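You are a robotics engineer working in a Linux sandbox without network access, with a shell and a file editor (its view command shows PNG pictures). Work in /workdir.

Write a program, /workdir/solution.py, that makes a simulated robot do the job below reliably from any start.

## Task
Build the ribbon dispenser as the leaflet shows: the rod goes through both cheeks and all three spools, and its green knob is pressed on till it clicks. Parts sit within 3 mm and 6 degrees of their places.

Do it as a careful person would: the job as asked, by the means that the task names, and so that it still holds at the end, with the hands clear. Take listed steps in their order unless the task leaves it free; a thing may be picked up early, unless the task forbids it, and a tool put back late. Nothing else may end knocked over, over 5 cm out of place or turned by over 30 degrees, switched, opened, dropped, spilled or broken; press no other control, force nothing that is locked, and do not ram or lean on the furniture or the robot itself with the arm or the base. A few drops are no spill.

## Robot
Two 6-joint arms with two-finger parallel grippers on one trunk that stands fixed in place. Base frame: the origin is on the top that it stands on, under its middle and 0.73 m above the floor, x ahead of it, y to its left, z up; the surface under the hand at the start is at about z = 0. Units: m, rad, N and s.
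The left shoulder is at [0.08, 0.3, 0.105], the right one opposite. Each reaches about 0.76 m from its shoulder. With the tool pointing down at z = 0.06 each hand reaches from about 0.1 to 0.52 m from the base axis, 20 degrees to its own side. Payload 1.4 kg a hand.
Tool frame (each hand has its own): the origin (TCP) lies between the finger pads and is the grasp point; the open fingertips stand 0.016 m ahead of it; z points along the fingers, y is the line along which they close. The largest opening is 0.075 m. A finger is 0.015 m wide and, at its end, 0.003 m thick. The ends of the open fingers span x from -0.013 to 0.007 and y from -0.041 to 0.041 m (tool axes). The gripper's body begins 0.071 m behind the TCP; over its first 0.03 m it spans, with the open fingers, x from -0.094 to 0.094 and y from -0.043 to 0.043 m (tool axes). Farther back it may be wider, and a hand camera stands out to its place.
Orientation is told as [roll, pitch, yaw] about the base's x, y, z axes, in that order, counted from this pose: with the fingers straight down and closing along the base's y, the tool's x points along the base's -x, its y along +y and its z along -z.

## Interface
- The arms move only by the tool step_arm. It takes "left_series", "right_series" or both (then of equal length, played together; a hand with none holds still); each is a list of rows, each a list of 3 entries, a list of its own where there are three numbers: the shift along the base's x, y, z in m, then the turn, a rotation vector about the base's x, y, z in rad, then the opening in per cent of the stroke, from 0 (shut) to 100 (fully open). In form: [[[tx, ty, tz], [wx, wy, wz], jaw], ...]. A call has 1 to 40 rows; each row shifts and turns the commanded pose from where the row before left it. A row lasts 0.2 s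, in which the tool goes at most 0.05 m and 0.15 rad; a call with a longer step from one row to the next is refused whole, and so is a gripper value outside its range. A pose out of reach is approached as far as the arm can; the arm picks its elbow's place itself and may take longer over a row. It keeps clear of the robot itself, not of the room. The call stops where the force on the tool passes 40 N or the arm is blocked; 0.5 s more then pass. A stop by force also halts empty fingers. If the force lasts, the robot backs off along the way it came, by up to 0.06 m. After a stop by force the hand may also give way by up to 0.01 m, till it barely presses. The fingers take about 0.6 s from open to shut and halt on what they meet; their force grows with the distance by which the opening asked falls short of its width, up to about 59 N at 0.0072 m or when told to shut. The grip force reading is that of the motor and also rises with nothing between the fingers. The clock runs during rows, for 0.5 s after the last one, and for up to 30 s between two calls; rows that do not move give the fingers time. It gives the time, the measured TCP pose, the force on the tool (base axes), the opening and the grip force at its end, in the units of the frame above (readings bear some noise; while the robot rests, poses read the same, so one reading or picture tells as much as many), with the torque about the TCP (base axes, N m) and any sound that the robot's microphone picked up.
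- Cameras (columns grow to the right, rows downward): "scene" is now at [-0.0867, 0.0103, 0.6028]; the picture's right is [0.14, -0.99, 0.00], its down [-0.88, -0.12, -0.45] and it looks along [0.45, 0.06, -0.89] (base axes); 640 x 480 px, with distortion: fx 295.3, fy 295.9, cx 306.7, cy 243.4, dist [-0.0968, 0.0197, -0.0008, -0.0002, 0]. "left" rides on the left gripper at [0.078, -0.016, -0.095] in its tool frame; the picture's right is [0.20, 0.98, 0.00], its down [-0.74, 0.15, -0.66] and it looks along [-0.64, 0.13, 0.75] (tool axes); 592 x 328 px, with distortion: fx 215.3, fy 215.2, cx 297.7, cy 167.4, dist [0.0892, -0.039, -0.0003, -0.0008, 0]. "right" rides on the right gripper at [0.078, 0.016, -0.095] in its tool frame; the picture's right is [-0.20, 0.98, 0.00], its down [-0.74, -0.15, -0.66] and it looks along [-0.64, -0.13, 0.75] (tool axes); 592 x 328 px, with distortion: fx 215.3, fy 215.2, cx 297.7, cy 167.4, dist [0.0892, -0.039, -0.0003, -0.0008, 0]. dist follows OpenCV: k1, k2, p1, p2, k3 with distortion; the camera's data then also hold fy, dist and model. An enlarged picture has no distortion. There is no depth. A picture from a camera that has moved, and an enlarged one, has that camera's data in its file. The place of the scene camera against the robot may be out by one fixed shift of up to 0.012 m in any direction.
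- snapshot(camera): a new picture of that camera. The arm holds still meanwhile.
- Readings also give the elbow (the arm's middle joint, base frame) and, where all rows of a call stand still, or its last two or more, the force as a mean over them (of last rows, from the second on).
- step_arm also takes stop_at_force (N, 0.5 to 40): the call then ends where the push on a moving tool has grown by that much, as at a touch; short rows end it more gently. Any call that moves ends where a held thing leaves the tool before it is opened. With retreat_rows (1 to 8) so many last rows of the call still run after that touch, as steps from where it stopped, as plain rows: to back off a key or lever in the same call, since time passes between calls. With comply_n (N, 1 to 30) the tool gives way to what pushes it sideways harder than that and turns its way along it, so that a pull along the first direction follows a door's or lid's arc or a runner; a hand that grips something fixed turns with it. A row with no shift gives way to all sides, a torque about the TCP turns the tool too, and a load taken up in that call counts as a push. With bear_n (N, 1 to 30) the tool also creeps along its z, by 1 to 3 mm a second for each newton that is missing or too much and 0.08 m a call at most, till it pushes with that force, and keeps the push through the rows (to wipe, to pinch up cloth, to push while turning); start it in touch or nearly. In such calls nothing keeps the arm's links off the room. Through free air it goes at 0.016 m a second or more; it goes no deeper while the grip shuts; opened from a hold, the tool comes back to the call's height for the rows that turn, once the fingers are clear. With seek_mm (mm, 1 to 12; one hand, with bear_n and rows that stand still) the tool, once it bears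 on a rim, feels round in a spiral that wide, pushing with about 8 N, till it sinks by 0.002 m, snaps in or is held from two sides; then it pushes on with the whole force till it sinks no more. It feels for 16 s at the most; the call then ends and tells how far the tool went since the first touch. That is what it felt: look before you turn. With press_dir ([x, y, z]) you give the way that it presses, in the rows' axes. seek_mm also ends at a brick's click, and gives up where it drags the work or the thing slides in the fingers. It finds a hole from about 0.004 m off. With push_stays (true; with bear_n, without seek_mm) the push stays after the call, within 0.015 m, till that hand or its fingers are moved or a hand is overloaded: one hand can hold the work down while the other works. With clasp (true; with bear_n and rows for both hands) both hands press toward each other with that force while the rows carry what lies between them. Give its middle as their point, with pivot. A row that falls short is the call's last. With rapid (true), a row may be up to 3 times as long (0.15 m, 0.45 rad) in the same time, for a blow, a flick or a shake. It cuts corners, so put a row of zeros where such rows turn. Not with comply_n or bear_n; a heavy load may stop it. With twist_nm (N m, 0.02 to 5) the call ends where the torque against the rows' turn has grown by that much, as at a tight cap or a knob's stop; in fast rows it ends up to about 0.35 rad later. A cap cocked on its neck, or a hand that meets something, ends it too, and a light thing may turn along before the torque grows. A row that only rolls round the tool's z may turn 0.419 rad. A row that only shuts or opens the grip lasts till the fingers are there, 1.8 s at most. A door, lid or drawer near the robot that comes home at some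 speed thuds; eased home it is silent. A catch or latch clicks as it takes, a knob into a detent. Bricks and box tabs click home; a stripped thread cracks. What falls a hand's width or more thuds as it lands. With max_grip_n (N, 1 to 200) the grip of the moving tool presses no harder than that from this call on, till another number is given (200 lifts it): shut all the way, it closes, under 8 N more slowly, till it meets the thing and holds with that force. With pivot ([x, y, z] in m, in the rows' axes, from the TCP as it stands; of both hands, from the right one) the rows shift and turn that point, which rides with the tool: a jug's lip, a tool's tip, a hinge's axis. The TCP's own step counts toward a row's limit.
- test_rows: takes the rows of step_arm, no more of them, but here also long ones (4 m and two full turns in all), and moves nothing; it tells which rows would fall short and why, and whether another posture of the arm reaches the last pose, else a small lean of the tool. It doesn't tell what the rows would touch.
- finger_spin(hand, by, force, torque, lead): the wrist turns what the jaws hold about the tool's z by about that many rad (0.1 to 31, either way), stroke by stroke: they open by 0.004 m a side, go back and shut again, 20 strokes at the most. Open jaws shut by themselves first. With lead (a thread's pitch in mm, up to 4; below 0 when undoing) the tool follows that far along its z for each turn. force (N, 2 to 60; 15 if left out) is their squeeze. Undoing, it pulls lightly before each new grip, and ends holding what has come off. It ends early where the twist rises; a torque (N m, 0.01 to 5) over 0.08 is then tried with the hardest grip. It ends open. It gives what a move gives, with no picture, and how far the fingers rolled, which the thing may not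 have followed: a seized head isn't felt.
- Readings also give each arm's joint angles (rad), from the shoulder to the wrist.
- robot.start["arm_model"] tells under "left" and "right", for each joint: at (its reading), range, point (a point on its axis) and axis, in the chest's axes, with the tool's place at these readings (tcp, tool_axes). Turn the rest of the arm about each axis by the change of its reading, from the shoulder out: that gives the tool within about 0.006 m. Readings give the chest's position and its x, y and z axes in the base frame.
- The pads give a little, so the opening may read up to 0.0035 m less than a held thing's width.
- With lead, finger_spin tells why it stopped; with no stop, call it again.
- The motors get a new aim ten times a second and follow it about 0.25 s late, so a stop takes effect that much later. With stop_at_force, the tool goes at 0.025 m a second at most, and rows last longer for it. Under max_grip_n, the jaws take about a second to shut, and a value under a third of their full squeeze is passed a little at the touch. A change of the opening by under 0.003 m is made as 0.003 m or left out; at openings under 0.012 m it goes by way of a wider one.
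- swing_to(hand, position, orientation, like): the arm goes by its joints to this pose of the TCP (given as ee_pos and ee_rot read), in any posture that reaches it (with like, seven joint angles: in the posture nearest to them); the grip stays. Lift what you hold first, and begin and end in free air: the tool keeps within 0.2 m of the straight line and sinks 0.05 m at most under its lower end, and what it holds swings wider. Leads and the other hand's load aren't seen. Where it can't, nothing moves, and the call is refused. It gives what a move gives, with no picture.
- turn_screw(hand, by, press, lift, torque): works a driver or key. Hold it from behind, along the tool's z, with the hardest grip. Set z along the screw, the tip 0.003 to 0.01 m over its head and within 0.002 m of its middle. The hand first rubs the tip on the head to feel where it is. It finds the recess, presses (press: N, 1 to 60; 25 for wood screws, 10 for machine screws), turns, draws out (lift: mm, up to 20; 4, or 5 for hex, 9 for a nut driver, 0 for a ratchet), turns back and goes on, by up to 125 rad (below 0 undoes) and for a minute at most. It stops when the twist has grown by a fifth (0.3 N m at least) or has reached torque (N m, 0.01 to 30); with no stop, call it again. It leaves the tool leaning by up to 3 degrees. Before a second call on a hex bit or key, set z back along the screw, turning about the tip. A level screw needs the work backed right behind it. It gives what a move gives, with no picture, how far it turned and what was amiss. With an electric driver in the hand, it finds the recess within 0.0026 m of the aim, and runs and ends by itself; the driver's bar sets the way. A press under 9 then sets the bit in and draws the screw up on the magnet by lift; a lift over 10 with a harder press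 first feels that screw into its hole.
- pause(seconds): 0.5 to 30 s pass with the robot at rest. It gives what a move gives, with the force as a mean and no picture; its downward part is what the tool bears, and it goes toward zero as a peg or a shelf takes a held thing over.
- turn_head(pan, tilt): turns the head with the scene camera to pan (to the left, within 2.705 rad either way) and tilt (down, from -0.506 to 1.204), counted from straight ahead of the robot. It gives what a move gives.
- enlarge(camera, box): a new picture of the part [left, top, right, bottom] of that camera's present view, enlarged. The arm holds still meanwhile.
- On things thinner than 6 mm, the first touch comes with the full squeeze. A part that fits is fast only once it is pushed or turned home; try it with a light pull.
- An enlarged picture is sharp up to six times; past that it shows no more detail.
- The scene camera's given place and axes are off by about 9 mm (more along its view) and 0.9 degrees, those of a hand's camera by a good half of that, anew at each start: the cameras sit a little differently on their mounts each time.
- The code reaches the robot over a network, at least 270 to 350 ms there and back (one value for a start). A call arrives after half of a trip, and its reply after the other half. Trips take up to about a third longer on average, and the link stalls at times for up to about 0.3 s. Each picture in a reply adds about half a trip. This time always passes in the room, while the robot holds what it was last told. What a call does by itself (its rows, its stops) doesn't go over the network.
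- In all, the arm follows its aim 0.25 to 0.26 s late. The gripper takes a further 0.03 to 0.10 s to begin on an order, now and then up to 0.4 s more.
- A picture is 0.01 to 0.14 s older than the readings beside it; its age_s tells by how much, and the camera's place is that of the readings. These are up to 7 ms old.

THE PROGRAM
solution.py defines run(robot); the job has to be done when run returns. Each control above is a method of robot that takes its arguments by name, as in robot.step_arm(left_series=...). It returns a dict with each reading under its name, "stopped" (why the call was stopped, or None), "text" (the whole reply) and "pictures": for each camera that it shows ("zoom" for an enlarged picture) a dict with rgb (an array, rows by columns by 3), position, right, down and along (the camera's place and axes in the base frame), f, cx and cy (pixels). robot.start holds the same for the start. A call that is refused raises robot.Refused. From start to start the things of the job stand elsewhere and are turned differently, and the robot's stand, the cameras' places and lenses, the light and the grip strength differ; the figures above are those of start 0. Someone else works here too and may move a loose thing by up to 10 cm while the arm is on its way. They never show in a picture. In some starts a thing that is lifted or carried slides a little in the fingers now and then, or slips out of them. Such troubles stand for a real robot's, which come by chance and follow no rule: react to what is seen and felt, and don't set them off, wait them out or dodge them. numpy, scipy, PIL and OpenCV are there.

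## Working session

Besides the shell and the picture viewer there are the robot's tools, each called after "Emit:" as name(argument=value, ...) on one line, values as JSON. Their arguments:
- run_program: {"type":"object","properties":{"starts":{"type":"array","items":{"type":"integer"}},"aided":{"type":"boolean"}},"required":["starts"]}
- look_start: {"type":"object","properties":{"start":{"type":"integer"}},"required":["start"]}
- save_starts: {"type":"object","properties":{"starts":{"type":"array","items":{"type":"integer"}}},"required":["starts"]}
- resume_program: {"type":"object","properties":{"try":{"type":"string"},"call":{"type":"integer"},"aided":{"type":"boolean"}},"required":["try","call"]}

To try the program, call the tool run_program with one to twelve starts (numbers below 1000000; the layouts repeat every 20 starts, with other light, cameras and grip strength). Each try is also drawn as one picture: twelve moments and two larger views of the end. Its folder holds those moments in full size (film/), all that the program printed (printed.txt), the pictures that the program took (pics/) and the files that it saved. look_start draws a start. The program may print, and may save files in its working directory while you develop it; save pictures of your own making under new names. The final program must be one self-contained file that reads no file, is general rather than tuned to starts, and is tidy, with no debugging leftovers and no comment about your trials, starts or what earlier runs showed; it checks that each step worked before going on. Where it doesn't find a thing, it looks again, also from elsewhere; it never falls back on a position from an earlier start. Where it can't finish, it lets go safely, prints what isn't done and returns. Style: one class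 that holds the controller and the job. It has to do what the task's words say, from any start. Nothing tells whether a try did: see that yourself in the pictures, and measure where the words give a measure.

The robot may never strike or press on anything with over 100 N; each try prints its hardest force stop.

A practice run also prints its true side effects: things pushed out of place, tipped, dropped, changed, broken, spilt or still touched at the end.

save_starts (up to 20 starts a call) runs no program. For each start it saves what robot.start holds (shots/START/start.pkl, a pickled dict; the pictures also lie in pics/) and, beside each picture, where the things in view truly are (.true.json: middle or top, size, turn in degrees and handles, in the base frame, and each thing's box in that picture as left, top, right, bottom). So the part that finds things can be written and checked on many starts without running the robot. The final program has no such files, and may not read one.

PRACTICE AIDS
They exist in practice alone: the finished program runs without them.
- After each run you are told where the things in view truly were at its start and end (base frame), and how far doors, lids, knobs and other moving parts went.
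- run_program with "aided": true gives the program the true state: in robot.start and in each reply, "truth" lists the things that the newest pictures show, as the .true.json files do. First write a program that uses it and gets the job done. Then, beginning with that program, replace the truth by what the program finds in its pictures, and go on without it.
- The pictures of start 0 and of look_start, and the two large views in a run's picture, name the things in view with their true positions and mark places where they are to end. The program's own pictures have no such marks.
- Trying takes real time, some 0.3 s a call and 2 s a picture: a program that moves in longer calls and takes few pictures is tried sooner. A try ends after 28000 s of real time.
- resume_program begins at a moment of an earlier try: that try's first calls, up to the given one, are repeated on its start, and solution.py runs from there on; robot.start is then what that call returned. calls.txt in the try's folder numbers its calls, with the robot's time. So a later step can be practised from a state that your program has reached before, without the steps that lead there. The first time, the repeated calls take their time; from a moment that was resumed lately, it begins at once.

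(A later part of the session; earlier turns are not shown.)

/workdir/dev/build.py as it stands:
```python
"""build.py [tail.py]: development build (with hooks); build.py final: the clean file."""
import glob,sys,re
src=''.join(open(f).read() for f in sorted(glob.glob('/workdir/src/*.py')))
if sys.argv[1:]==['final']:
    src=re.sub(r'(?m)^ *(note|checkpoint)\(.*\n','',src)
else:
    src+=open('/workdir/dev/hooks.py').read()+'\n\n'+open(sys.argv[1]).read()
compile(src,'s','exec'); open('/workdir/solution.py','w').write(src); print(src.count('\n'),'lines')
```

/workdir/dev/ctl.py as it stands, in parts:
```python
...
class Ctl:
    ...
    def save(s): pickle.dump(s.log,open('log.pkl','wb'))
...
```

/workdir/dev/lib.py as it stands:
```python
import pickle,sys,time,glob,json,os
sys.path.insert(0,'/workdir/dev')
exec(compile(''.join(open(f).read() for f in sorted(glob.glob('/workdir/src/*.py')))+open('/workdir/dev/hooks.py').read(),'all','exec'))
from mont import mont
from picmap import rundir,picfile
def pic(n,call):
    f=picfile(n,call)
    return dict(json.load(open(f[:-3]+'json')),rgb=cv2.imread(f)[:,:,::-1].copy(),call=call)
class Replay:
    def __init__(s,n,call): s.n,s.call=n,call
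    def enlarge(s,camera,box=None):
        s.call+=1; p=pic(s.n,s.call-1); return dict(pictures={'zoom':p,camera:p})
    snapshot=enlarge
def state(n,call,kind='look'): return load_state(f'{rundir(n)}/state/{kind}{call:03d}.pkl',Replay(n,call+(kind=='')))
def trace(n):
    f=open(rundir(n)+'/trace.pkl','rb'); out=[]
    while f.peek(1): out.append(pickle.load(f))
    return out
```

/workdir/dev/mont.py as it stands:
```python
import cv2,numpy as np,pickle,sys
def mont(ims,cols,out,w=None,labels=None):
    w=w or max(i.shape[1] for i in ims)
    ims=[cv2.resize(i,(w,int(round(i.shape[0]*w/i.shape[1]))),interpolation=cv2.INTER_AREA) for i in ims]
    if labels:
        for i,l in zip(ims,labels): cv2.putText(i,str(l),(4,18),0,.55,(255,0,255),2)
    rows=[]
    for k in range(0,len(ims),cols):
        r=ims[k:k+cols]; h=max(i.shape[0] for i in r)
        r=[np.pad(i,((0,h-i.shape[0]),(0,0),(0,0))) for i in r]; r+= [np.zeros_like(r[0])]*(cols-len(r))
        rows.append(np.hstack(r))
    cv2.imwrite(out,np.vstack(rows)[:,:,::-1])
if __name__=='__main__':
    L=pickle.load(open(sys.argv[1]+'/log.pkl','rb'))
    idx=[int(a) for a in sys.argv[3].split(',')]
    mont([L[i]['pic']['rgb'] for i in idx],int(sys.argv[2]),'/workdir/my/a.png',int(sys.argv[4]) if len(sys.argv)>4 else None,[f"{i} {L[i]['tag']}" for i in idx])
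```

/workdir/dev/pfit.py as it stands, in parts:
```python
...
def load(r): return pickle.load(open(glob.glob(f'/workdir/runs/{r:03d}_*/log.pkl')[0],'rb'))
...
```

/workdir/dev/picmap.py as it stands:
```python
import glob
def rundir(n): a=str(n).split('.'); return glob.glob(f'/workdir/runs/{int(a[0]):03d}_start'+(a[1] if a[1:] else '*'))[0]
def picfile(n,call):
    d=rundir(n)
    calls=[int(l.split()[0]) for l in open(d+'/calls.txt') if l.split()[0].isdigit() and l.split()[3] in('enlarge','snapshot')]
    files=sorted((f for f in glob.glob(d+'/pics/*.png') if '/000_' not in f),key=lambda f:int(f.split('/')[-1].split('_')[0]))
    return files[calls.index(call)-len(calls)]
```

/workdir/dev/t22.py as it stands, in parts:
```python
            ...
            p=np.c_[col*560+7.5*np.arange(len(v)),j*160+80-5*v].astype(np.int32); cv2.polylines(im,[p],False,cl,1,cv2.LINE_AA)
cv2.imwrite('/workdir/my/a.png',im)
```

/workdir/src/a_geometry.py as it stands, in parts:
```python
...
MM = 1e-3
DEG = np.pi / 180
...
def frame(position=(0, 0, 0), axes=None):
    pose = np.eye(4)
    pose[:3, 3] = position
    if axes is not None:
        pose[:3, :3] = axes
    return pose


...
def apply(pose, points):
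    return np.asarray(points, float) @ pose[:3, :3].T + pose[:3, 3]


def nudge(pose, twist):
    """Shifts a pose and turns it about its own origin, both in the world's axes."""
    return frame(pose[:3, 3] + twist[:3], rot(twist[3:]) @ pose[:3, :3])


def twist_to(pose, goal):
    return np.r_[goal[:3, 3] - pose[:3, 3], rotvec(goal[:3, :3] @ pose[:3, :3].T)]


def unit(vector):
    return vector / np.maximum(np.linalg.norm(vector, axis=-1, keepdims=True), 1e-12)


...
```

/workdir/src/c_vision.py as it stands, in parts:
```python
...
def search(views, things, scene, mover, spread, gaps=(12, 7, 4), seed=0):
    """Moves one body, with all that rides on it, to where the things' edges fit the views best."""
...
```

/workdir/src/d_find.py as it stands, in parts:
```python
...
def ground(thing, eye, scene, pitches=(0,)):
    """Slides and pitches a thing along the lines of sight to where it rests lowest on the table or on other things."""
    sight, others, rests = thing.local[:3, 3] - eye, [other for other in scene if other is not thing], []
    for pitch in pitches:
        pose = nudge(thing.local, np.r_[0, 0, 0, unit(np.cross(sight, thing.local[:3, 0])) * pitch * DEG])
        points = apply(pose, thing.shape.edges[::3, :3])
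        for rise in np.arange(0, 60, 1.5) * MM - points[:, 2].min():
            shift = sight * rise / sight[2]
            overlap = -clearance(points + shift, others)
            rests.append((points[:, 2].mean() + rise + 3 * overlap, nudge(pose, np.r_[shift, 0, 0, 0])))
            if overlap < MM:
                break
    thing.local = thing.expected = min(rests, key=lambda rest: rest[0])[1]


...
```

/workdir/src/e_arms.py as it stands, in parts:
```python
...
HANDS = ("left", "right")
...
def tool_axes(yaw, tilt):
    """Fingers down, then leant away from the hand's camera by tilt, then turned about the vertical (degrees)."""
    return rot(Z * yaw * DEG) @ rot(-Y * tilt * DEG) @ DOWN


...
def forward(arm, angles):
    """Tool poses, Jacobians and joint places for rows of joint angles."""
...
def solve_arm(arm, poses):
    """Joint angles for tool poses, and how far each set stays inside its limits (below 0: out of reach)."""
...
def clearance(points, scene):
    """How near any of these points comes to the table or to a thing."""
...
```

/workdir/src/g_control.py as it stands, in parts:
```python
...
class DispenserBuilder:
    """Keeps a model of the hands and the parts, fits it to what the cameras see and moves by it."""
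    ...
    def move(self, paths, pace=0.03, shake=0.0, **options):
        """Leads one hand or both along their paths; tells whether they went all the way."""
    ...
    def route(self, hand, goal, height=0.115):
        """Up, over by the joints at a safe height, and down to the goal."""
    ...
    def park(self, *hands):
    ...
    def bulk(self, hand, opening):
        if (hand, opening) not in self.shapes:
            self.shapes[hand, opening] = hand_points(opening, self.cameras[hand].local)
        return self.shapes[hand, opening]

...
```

```bash
cd /workdir && sed -i 's/rise + 3 \* overlap, nudge/rise + 1.5 * overlap ** 2 \/ MM, nudge/; s/overlap = -clearance(points + shift, others)/overlap = max(-clearance(points + shift, others), 0)/' src/d_find.py && grep -B16 "CHECKPOINT lost cheek 1" runs/028_start54*/log.txt | cut -c1-220; grep -B12 "CHECKPOINT lost cheek 2" runs/028_start57*/log.txt | cut -c1-220;  grep -B3 "did not get" runs/028*/log.txt | cut -c1-200
```

```text
[38 76]   step 1  l [226.1  19.9  40.5] F[-1.5  0.5  0.6] g54.0/46 
[39 77]   step 1  l [226.6  20.4  40.7] F[-0.6  1.5  0.1] g62.0/0 
[40 79]   step 4  l [225.9  21.7  82.3] F[ 0.3 -1.4 -0.6] g62.0/0 
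[41 83]   step 15  l [208.2 413.7 134.9] F[0.9 0.  0.7] g62.0/0 
[42 83]    lock base [395, 395]
[42 83]   fit s42 base:99(-1.5 0.3 -0.5 y0.1)
[43 91]   step 30  l [139.2 207.7 116.5] F[-0.6 -1.2  1. ] g75.0/0 
[44 93]   step 6  l [139.2 208.4 115.8] F[ 0.1 -0.2 -0.6] g75.0/0 
[44 93]    sag (-0.2 0.6 -0.2 | 0.1 -0.0 0.1) miss (-0.6 0.7 0.3 | 0.2 0.0 0.0)
[46 93]    lock rack [139, 139]
[46 93]    lock left hand [539, 539, 270]
[46 93]   fit s45,l46 rack:80,95(-1.6 0.4 -0.5 y-0.0) c1:4,89(-1.3 0.2 0.1 y-0.1) c2:93,95(-1.6 -0.2 -0.0 y0.1)
[46 93]    hand left (-5.1 -1.5 3.4 | -0.3 -0.3 0.1) error (-11.8 -5.1 -1.7 | -1.9 0.3 1.3) [1.171, -0.487, 2.232, 1.424, 1.581, -0.929]
[47 98]   step 10  l [144.3 209.   67.7] F[ 0.1 -0.3  1.1] g30.0/0 
[47 98] TROUBLE the left hand did not get to its place
[48 105]   step 31  l [205.7 417.3 129.9] F[-0.4 -0.2 -0.2] g75.0/0 
[48 105] CHECKPOINT lost cheek 1
[104 194]    hand left (-0.6 6.3 -10.8 | 0.2 -1.5 0.5) error (0.0 10.1 -2.3 | 3.6 0.9 2.6) [0.915, -0.332, 2.18, 1.223, 1.553, -0.311]
[105 199]   step 8  l [168.8 172.   64.1] F[ 1.6 -1.4  1.1] g29.8/0 
[106 199]    lock left hand [384, 382]
[106 199]   fit l106 rack:83(-2.5 -0.0 -0.5 y-0.4) c2:88(-2.0 -0.2 0.2 y-0.3)
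[106 199]    hand left (0.7 -0.5 -0.2 | 0.3 -0.1 0.0) error (0.4 10.3 -2.5 | 3.9 0.8 2.5) [0.923, -0.283, 2.3, 1.056, 1.55, -0.293]
[107 201]   step 6  l [168.7 172.4  63.4] F[ 0.  -0.8  0.3] g29.8/0 
[108 203]   step 1 {'max_grip_n': 40} l [168.4 172.1  63.4] F[-0.7  0.2 -0.7] g7.7/41 
[109 205]   step 5  l [168.6 172.6  83.2] F[ 0.1 -0.6 -1.3] g7.7/41 
[109 205] DROP cheek 2 2
[110 209]   step 6  l [189.6 124.  153.6] F[ 0.6  0.6 -0.7] g0.0/29 STOP injected drop
[110 209] TROUBLE the cheek 2 has left the hand
[111 213]   step 14  l [222.6 412.3 132.2] F[ 1.5 -0.1  0.6] g74.9/0 
[111 213] CHECKPOINT lost cheek 2
runs/028_start54/log.txt-[46 93]   fit s45,l46 rack:80,95(-1.6 0.4 -0.5 y-0.0) c1:4,89(-1.3 0.2 0.1 y-0.1) c2:93,95(-1.6 -0.2 -0.0 y0.1)
runs/028_start54/log.txt-[46 93]    hand left (-5.1 -1.5 3.4 | -0.3 -0.3 0.1) error (-11.8 -5.1 -1.7 | -1.9 0.3 1.3) [1.171, -0.487, 2.232, 1.424, 1.581, -0.929]
runs/028_start54/log.txt-[47 98]   step 10  l [144.3 209.   67.7] F[ 0.1 -0.3  1.1] g30.0/0 
runs/028_start54/log.txt:[47 98] TROUBLE the left hand did not get to its place
--
runs/028_start55/log.txt-[31 56]   fit s30,l31 rack:76,87(-1.8 0.3 -0.5 y-0.2) c1:-,86(-1.1 0.5 0.1 y0.1) c2:-,96(-1.0 0.3 0.0 y-0.0)
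runs/028_start55/log.txt-[31 56]    hand left (-5.7 -4.3 0.2 | -1.1 -1.7 0.7) error (-5.7 -4.3 0.2 | -1.1 -1.7 0.7) [1.187, -0.45, 2.227, 1.367, 1.564, -0.822]
runs/028_start55/log.txt-[32 61]   step 9  l [141.1 199.3  72.7] F[-0.1  0.6  1.5] g29.6/0 
runs/028_start55/log.txt:[32 61] TROUBLE the left hand did not get to its place
--
runs/028_start58/log.txt-[119 217]   fit s118,l119 spool rest:48,66(-0.9 -0.4 0.0 y-0.1) blue:47,89(-1.7 -0.6 -0.5)
runs/028_start58/log.txt-[119 217]    hand left (4.5 0.1 -5.0 | 1.1 0.8 -0.2) error (1.9 -4.7 0.4 | -1.7 -0.8 1.5) [0.253, 0.367, 1.52, 1.302, 1.611, 0.017]
runs/028_start58/log.txt-[120 221]   step 8  l [357.  228.   76.8] F[ 1.7 -0.1 16.6] g39.9/0 
runs/028_start58/log.txt:[120 221] TROUBLE the left hand did not get to its place
--
runs/028_start59/log.txt-[134 258]   fit s133,l134 spool rest:43,64(-1.8 0.0 -0.0 y-0.2) blue:73,81(-2.2 -0.4 -0.1)
runs/028_start59/log.txt-[134 258]    hand left (3.9 2.2 1.7 | -0.8 2.2 -0.9) error (0.6 -3.0 5.3 | -0.1 1.1 2.0) [0.379, 0.391, 1.45, 1.141, 1.567, 0.08]
runs/028_start59/log.txt-[135 263]   step 10  l [394.7 160.2  75.9] F[-0.7 -0.2 15.1] g39.8/0 
runs/028_start59/log.txt:[135 263] TROUBLE the left hand did not get to its place
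```

```bash
cd /workdir/dev && python3 - <<'EOF'
from lib import *
for n,c in (('28.54',47),('28.55',32)):
    for call,name,k,r in trace(n):
        if call==c:
            print(r['text'][:900]); print(np.array([x[0] for x in k['left_series']])*1e3)
j=state('28.54',45); print(j.hands['left'].arm.limits)
EOF
```

```text
t: 97.9
left_ee_pos: [0.1443, 0.209, 0.0677]
left_ee_rot: [-0.019, 0.03, -2.103]
left_ft_force: [0.1, -0.3, 1.1]
left_moment: [0.01, 0.03, -0.02]
left_finger_gap: 0.03
left_grasp_force: 0.0
left_joint angles: [1.138, -0.468, 0.0, 2.414, 1.229, 1.585, -0.963]
left_elbow: [0.0179, 0.3901, 0.3411]
left hand out of reach, approached as far as the arm can: row 10 (row 10: the arm would meet the robot's body; short by 0.004 m and 0.0 rad)
right_ee_pos: [0.2103, -0.41, 0.1309]
right_ee_rot: [-0.004, 0.005, -0.174]
right_ft_force: [1.0, -0.3, 0.1]
right_moment: [0.0, 0.03, -0.02]
right_finger_gap: 0.075
right_grasp_force: 0.1
right_joint angles: [-0.543, -0.169, 0.0, 1.958, 1.358, 1.576, -0.368]
right_elbow: [0.0389, -0.2871, 0.3649]
left joints allow a turn about the tool's z of: [0.698, -0.524]
chest position: [0.0001, 0.0, 0.105]
chest axes: [[1.0, 0.0, 0.0], [0.0, 1.0, 0.0], [0.0, 0.0, 1.0]]
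[[ 1.33  0.49 -4.61]
 [ 1.33  0.49 -4.61]
 [ 1.33  0.49 -4.61]
 [ 1.33  0.49 -4.61]
 [-0.03  0.05 -5.83]
 [-0.03  0.05 -5.83]
 [-0.03  0.05 -5.83]
 [-0.03  0.05 -5.83]
 [-0.03  0.05 -5.83]
 [-0.03  0.05 -5.83]]
t: 61.0
left_ee_pos: [0.1411, 0.1993, 0.0727]
left_ee_rot: [-0.033, 0.007, -2.019]
left_ft_force: [-0.1, 0.6, 1.5]
left_moment: [0.01, 0.01, -0.01]
left_finger_gap: 0.0296
left_grasp_force: 0.1
left_joint angles: [1.138, -0.428, 0.0, 2.368, 1.232, 1.555, -0.881]
left_elbow: [0.022, 0.3811, 0.3451]
left hand out of reach, approached as far as the arm can: row 8 (row 8: the arm would meet the robot's body; short by 0.005 m and 0.0 rad)
right_ee_pos: [0.219, -0.4083, 0.1354]
right_ee_rot: [-0.007, -0.047, -0.154]
right_ft_force: [1.5, -0.4, 0.6]
right_moment: [-0.01, 0.0, -0.03]
right_finger_gap: 0.0615
right_grasp_force: 0.1
right_joint angles: [-0.524, -0.19, 0.0, 1.95, 1.337, 1.56, -0.37]
right_elbow: [0.034, -0.285, 0.3639]
left joints allow a turn about the tool's z of: [1.047, -0.698]
chest position: [-0.0001, 0.0001, 0.1051]
chest axes: [[1.0, 0.0, 0.0], [0.0, 1.0, 0.0], [0.0, 0.0, 1
[[ 1.76  1.51 -5.14]
 [ 1.76  1.51 -5.14]
 [ 1.76  1.51 -5.14]
 [-0.03  0.07 -5.83]
 [-0.03  0.07 -5.83]
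 [-0.03  0.07 -5.83]
 [-0.03  0.07 -5.83]
 [-0.03  0.07 -5.83]
 [-0.03  0.07 -5.83]]
[[-2.58  3.02]
 [-1.54  2.06]
 [ 0.03  3.05]
 [-1.54  1.54]
 [ 0.03  3.11]
 [-2.06  2.06]]
```

```bash
cd /workdir && cat > dev/r_d.py <<'EOF'
def run(robot):
    import pickle
    job = DispenserBuilder(robot)
    rng = np.random.default_rng(0)
    out = []
    for hand in HANDS:
        h = job.hands[hand]
        job.move({hand: job.route(hand, frame((0.27, 0.17 * h.side, 0.12), tool_axes(-35 * h.side, 0)))})
        n = 0
        while n < (700 if hand == "left" else 250):
            p = np.array([rng.uniform(0.04, 0.26), rng.uniform(-0.05, 0.42) * h.side, rng.uniform(0.015, 0.13)])
            yaw, tilt = rng.uniform(-180, 180), rng.uniform(-35, 45)
            pose = frame(p, tool_axes(yaw, tilt))
            ang, m = solve_arm(h.arm, pose)
            if m[0] < 0.05 or np.linalg.norm(p[:2] - h.arm.points[0][:2]) < 0.07:
                continue
            n += 1
            away = nudge(pose, np.r_[unit(p[:2] - h.arm.points[0][:2]) * 0.06 + [0.03, 0], 0.02, 0, 0, 0])
            rows = [twist_to(h.command, away), twist_to(away, pose)]
            try:
                r = robot.test_rows(**{hand + "_series": [[t[:3].tolist(), t[3:].tolist(), 60] for t in rows]})
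                out.append((hand, pose, yaw, tilt, ang[0], r["text"]))
            except robot.Refused as e:
                out.append((hand, pose, yaw, tilt, ang[0], "REF " + str(e)))
        job.park(hand)
    pickle.dump(out, open("tests.pkl", "wb"))
    for o in out[:6]:
        print(o[-1][:300])
EOF
python3 dev/build.py dev/r_d.py
```

```text
1741 lines
```

Emit:
run_program(starts=[54], aided=true)

```text
start 54: the program ran to its end; ended at 349 s after 954 calls; force stops 0; side effects: none; picture: runs/029_start54/film.png
truly, at the start (base frame, m): dispenser base middle [0.133, -0.03, 0.018], turned 105.0 degrees; red ribbon spool middle [0.331, 0.109, 0.036], turned 82.0 degrees; yellow ribbon spool middle [0.346, 0.224, 0.036], turned 82.0 degrees; blue ribbon spool middle [0.339, 0.169, 0.036], turned 82.0 degrees; dispenser cheek middle [0.133, 0.202, 0.037], turned -29.0 degrees; dispenser cheek middle [0.179, 0.177, 0.037], turned -29.0 degrees; dispenser rod middle [0.284, -0.299, 0.023], turned -73.0 degrees; end knob middle [0.219, -0.239, 0.022], turned 110.0 degrees; letter l type block middle [0.295, 0.326, 0.012], turned -75.0 degrees; spool rest middle [0.338, 0.165, 0.009], turned -98.0 degrees; rod rest middle [0.259, -0.302, 0.012], turned -76.0 degrees; letter a type block middle [0.271, 0.395, 0.012], turned -71.0 degrees; lock wedge middle [0.205, 0.321, 0.011], turned -77.0 degrees; letter u type block middle [0.316, 0.497, 0.012], turned -157.0 degrees; dispenser leaflet middle [0.546, -0.081, 0.133], turned -91.0 degrees; slotted rack middle [0.156, 0.189, 0.008], turned -119.0 degrees
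truly, at the end (base frame, m): dispenser base middle [0.133, -0.03, 0.018], turned 105.0 degrees; red ribbon spool middle [0.331, 0.109, 0.036], turned 82.0 degrees; yellow ribbon spool middle [0.346, 0.224, 0.036], turned 82.0 degrees; blue ribbon spool middle [0.339, 0.169, 0.036], turned 82.0 degrees; dispenser cheek middle [0.133, 0.202, 0.037], turned -29.0 degrees; dispenser cheek middle [0.179, 0.177, 0.037], turned -29.0 degrees; dispenser rod middle [0.284, -0.299, 0.023], turned -73.0 degrees; end knob middle [0.219, -0.239, 0.022], turned 110.0 degrees; letter t type block middle [0.191, 0.39, 0.012], turned -96.0 degrees; letter a type block middle [0.271, 0.395, 0.012], turned -71.0 degrees; lock wedge middle [0.205, 0.321, 0.011], turned -77.0 degrees; letter l type block middle [0.295, 0.326, 0.012], turned -75.0 degrees; rod rest middle [0.259, -0.302, 0.012], turned -76.0 degrees; letter u type block middle [0.316, 0.497, 0.012], turned -157.0 degrees; letter h type block middle [0.316, 0.587, 0.012], turned -93.0 degrees; slotted rack middle [0.156, 0.189, 0.008], turned -119.0 degrees
every row is in reach
every row is in reach
left hand would fall short: row 1, 2 (row 1: joint 6 at its end (1 is at the shoulder); short by 0.007 m and 0.209 rad; no clear posture reaches the last pose from here)
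every row is in reach
every row is in reach
every row is in reach
```

```bash
cd /workdir/dev && cat > t24.py <<'EOF'
from lib import *
import re,collections
out=pickle.load(open('/workdir/runs/029_start54/tests.pkl','rb'))
job=state('28.54',45)
print(collections.Counter(re.sub(r'[0-9.]+','#',o[-1])[:130] for o in out).most_common(12))
R=[]
for hand,pose,yaw,tilt,ang,text in out:
    if 'every row' not in text and 'body' not in text: continue
    bad='body' in text and re.search(r'row (1, )?2 ',text) is not None
    if 'body' in text and not bad: continue
    h=job.hands[hand]; sh=h.arm.points[0]
    pts=apply(pose,job.bulk(hand,0.045))
    jp=forward(h.arm,ang[None])[2][0]
    R.append((bad,np.linalg.norm(pose[:2,3]-sh[:2]),np.linalg.norm(pts[:,:2]-sh[:2],axis=1).min(),np.linalg.norm(pts[:,:2],axis=1).min(),np.linalg.norm(jp[4,:2]-sh[:2]),*pose[:3,3]*[1,h.side,1],yaw*h.side/1e3,tilt/1e3,*ang[:5]/10,*(jp[4]*[1,h.side,1])))
R=np.array(R); np.save('/tmp/R.npy',R)
np.set_printoptions(precision=0,threshold=99999)
print(R[:,0].sum(),len(R))
B=R[R[:,0]>0]; G=R[R[:,0]==0]
print('good: min dist', np.sort(G[:,2])[:30]*1e3)
print('good: pole', np.sort(G[:,3])[:30]*1e3)
print((B[np.argsort(-np.minimum(B[:,2],B[:,3]))][:25,1:]*1e3).astype(int))
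im=np.full((700,1100,3),255,np.uint8)
for r in R: cv2.circle(im,(int((0.45-r[6])*2000),int((0.3-r[5])*2000)),4,(0,0,255) if r[0] else (0,160,0),-1); cv2.line(im,(int((0.45-r[6])*2000),int((0.3-r[5])*2000)),(int((0.45-r[6])*2000+14*np.sin(r[8]*1e3*DEG)),int((0.3-r[5])*2000+14*np.cos(r[8]*1e3*DEG))),(0,0,255) if r[0] else (0,160,0))
cv2.circle(im,(300,440),80,0,1); cv2.circle(im,(900,600),60,0,1)
cv2.imwrite('/workdir/my/a.png',im)
EOF
python3 t24.py
```

```text
[('every row is in reach', 672), ("left hand would fall short: row # (row #: the arm would meet the robot's body; short by # m and # rad; no clear posture reaches th", 107), ("right hand would fall short: row # (row #: the arm would meet the robot's body; short by # m and # rad; no clear posture reaches t", 36), ('left hand would fall short: row # (row #: joint # at its end (# is at the shoulder); short by # m and # rad; another posture of th', 31), ("left hand would fall short: row #, # (row #: the arm would meet the robot's body; short by # m and # rad; no clear posture reaches", 22), ('left hand would fall short: row #, # (row #: joint # at its end (# is at the shoulder); short by # m and # rad; another posture of', 17), ('right hand would fall short: row # (row #: joint # at its end (# is at the shoulder); short by # m and # rad; another posture of t', 16), ("right hand would fall short: row #, # (row #: the arm would meet the robot's body; short by # m and # rad; no clear posture reache", 14), ('left hand would fall short: row #, # (row #: joint # at its end (# is at the shoulder); short by # m and # rad; no clear posture r', 10), ("left hand would fall short: row # (row #: the arm would meet the robot's body; short by # m and # rad; another posture of the arm ", 10), ("left hand would fall short: row #, # (row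 #: the arm would meet the robot's body; short by # m and # rad; another posture of the a", 5), ('right hand would fall short: row #, # (row #: joint # at its end (# is at the shoulder); short by # m and # rad; another posture o', 4)]
193.0 865
good: min dist [ 2. 15. 19. 20. 21. 29. 31. 37. 37. 40. 42. 42. 42. 44. 44. 48. 48. 49. 49. 51. 54. 54. 55. 56. 57. 60. 61. 61. 61. 63.]
good: pole [ 3.  8.  8.  8.  9. 13. 15. 15. 17. 18. 18. 20. 22. 22. 23. 23. 24. 24. 25. 26. 26. 28. 28. 28. 30. 30. 31. 32. 32. 34.]
[[ 139  110  132  256   70  161   29  -20  -31   96   12  233  114  127  206   89  131]
 [ 233  108  145  214  178   98   17  -41   33  113  -42  265   36  179  150  105  200]
 [ 153  104  100  191   83  148   47 -178    8  153  -45  246  113  142   66  108  218]
 [ 151   96  112  186   99  153   30  176    8  141  -44  252  108  141   88  115  200]
 [ 146   93  117  194   68  153   22  168  -22  221  -26  260   97  192  -57  144  151]
 [ 138   90  388  198  151  403   20  141  -14 -141  -29  257   98  134   91  495  165]
 [ 164   90  108  172   75  136   15  -31   41  195  -52  270   82  228   -4  140  174]
 [ 126   88  387  226  152  386   22  122  -29 -142    0  247  107  123   92  523  129]
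 [ 134   87  117  177   57  165   50 -178    6  177  -52  249  115  146   24  126  221]
 [ 127   86  112  205   41  174   45  -40   -4  141  -35  245  110  151   92   97  204]
 [ 233   84   89  177  118   73   28  -70   44  137  -65  280   22  167   94  126  205]
 [ 189  127   83  221  159  138   46 -171  -33  172  -13  250   96  213   25   81  152]
 [ 175   81  359  163  231  335   19  -29   42  -64  -65  276   67   89  191  397  184]
 [ 132   81  127  173   87  170   62   -2   39  191  -44  246  136  222    1  136  208]
 [ 128   80  210  167  161  220   46 -119   18   58  -57  252  117  124  199  208  219]
 [ 122   80  158  199   93  181   67  -10   -6   94  -39  239  122  149  176  138  225]
 [ 129   79  102  165   75  171   33   20    1  114  -56  258  111  159  128  149  201]
 [ 150   78  161  173  106  157   43   50  -33   32  -33  266  104  102  224  244  147]
 [ 145   78  383  174  146  416   71  173  -30 -183  -41  255  121  108   15  468  184]
 [ 133   77  120  166  160  212   59   28   39  127  -50  250  130  224  108  140  208]
 [ 125   75  152  202  144  207   19 -105   -4  113  -32  254   98  162  145  116  179]
 [ 172   75  320  165  232  282   68  130  -15  -39  -60  253  112  132  212  363  220]
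 [ 102   75  381  221   87  398   56  128  -22 -177  -14  238  126  139   14  517  179]
 [ 109   72  376  240   49  408   67  125  -21 -192   -9  228  131  147  -22  526  191]
 [ 124   72  346  159  143  391   31  122   28  -50  -58  260  114  206  199  377  198]]
```

View /workdir/my/a.png

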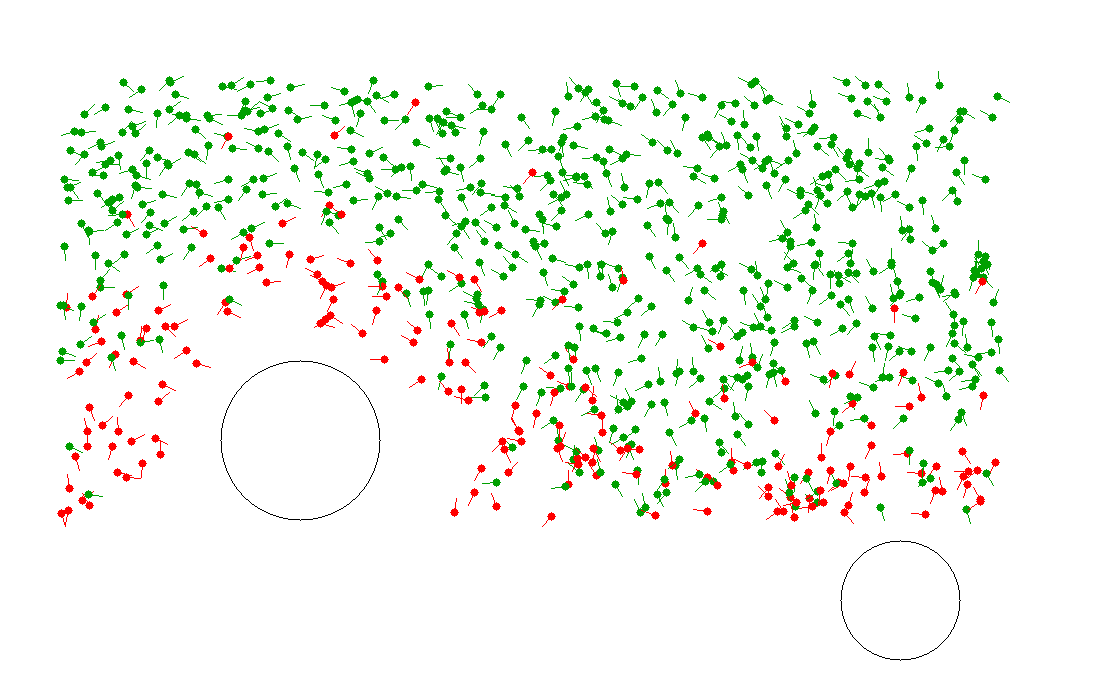

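```bash
cd /workdir/dev && cat > t25.py <<'EOF'
from lib import *
import re
from scipy.optimize import differential_evolution
out=pickle.load(open('/workdir/runs/029_start54/tests.pkl','rb'))
job=state('28.54',45)
P=[];B=[];J=[];A=[];S=[]
for hand,pose,yaw,tilt,ang,text in out:
    if 'every row' not in text and not ('body' in text and 'no clear' in text): continue
    P.append(pose);B.append('body' in text);J.append(forward(job.hands[hand].arm,ang[None])[2][0]);A.append(ang);S.append(hand)
P,B,J,A=map(np.array,(P,B,J,A))
far=np.linalg.norm(P[:,:2,3],axis=1)>0.16
for lo in np.arange(2.0,2.9,.1):
    m=far&(A[:,2]>=lo)&(A[:,2]<lo+.1); print('%.1f'%lo,B[m].sum(),m.sum(),end=' | ')
print()
cl=np.array([clearance(apply(p,job.bulk(h,0.045))+[0,0,0],[job.stand]) if True else 0 for p,h in zip(P,S)])
def seg(p,a,b):
    t=np.clip(((p-a)*(b-a)).sum(-1)/((b-a)**2).sum(-1),0,1); return np.linalg.norm(p-a-t[...,None]*(b-a),axis=-1)
res=[]
for x in range(-100,101,20):
  for z in range(-200,1,20):
    p=P[:,:3,:3]@(np.array([x,0,z])*MM)+P[:,:3,3]
    for nm,d in (('upper',seg(p,J[:,1],J[:,2])),('col',seg(p,J[:,0]*[1,1,0],J[:,0])),('both',np.minimum(seg(p,J[:,1],J[:,2]),seg(p,J[:,0]*[1,1,0],J[:,0])))):
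        e=min(((B[far]!=(d[far]<t)).sum(),t) for t in np.arange(.02,.25,.002)); res.append((e,nm,x,z))
print(B[far].sum(),sorted(res)[:8])
res=[]; near=np.abs(P[:,1,3])<0.12
for x in range(-100,101,20):
  for z in range(-200,1,20):
    p=P[:,:3,:3]@(np.array([x,0,z])*MM)+P[:,:3,3]
    for back in (0,.04,.08):
        d=seg(p,np.zeros(3),np.array([-back,0,.45]))
        e=min(((B[near]!=(d[near]<t)).sum(),t) for t in np.arange(.02,.25,.002)); res.append((e,back,x,z))
print(B[near].sum(),sorted(res)[:8])
m=B&(cl>0.0005)&(A[:,2]<2.3); print(m.sum()); np.set_printoptions(precision=0)
print(np.c_[P[m,:3,3]*1e3,cl[m]*1e3,A[m]*100])
print(job.hands['left'].arm.points*1e3)
EOF
python3 t25.py
```

```text
2.0 0 59 | 2.1 1 83 | 2.2 6 110 | 2.3 16 99 | 2.4 31 92 | 2.5 41 66 | 2.6 25 38 | 2.7 4 6 | 2.8 1 1 | 
125 [((np.int64(41), np.float64(0.14399999999999988)), 'col', -20, -60), ((np.int64(43), np.float64(0.14599999999999988)), 'col', -40, -40), ((np.int64(44), np.float64(0.1419999999999999)), 'col', -20, -40), ((np.int64(46), np.float64(0.1419999999999999)), 'col', -40, -20), ((np.int64(48), np.float64(0.11999999999999993)), 'both', -20, -60), ((np.int64(48), np.float64(0.11999999999999993)), 'upper', -20, -60), ((np.int64(48), np.float64(0.12599999999999992)), 'col', -20, -20), ((np.int64(48), np.float64(0.1339999999999999)), 'col', 0, -40)]
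51 [((np.int64(12), np.float64(0.11799999999999992)), 0.08, -20, -80), ((np.int64(13), np.float64(0.11999999999999993)), 0.08, -20, -100), ((np.int64(13), np.float64(0.12199999999999991)), 0.08, 0, -120), ((np.int64(14), np.float64(0.12399999999999992)), 0.08, 0, -140), ((np.int64(15), np.float64(0.10599999999999993)), 0.04, 0, -140), ((np.int64(15), np.float64(0.10599999999999993)), 0.04, 0, -120), ((np.int64(15), np.float64(0.11599999999999992)), 0.08, 0, -100), ((np.int64(15), np.float64(0.12199999999999991)), 0.08, 0, -160)]
19
[[ 100.  216.   89.   22.  157.   -4.  225.  147.  174.  -27.]
 [  59.   31.   72.    5.  171.  -23.  227.   70.  196.   74.]
 [  87.   14.  106.   12.  160.   30.  159.  137.  165.  -58.]
 [  64.  -34.   76.   13.  156.   16.  184.   86.  156.   -2.]
 [ 107.  165.   49.   31.  153.   -1.  226.  120.  171.  -42.]
 [  47.   44.   81.    1.  158.   26.  174.  129.  155.   14.]
 [  50.  409.   67.   35. -192.   -9.  228.  132.  147.   26.]
 [  61.   17.   93.   14.  157.   -1.  195.   96.  155.   -7.]
 [  75.  140.   57.    6.  178.   10.  214.  126.  175.  -43.]
 [  51.   45.   36.    3.  148.    1.  217.   95.  163.  139.]
 [  63.  -11.   69.    7.  157.   47.  150.  131.  158.   -5.]
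 [ 150.  283.   84.   29.   30.  -20.  228.  140.  161.  -11.]
 [ 159.   41.   30.    4.  143.   13.  213.   45.  206.   80.]
 [  62. -152.   61.   22.  201.    7.  221.  129.  184.  -52.]
 [  64.  -46.   49.    4.  143.   10.  203.  102.  157.   76.]
 [  79. -189.   53.   26.  159.   10.  224.  131.  166.  -16.]
 [  65.  -83.   68.   11.  208.   14.  215.  119.  207.  -93.]
 [  74.   31.   21.    2.  139.   21.  202.   89.  153.  199.]
 [ 113.  -25.  104.    2.  184.  -13.  223.   96.  212. -174.]]
[[ 60. 300.  64.]
 [ 80. 300. 105.]
 [192. 299. 344.]
 [444. 298. 356.]
 [483. 297. 282.]
 [442. 297. 247.]]
```

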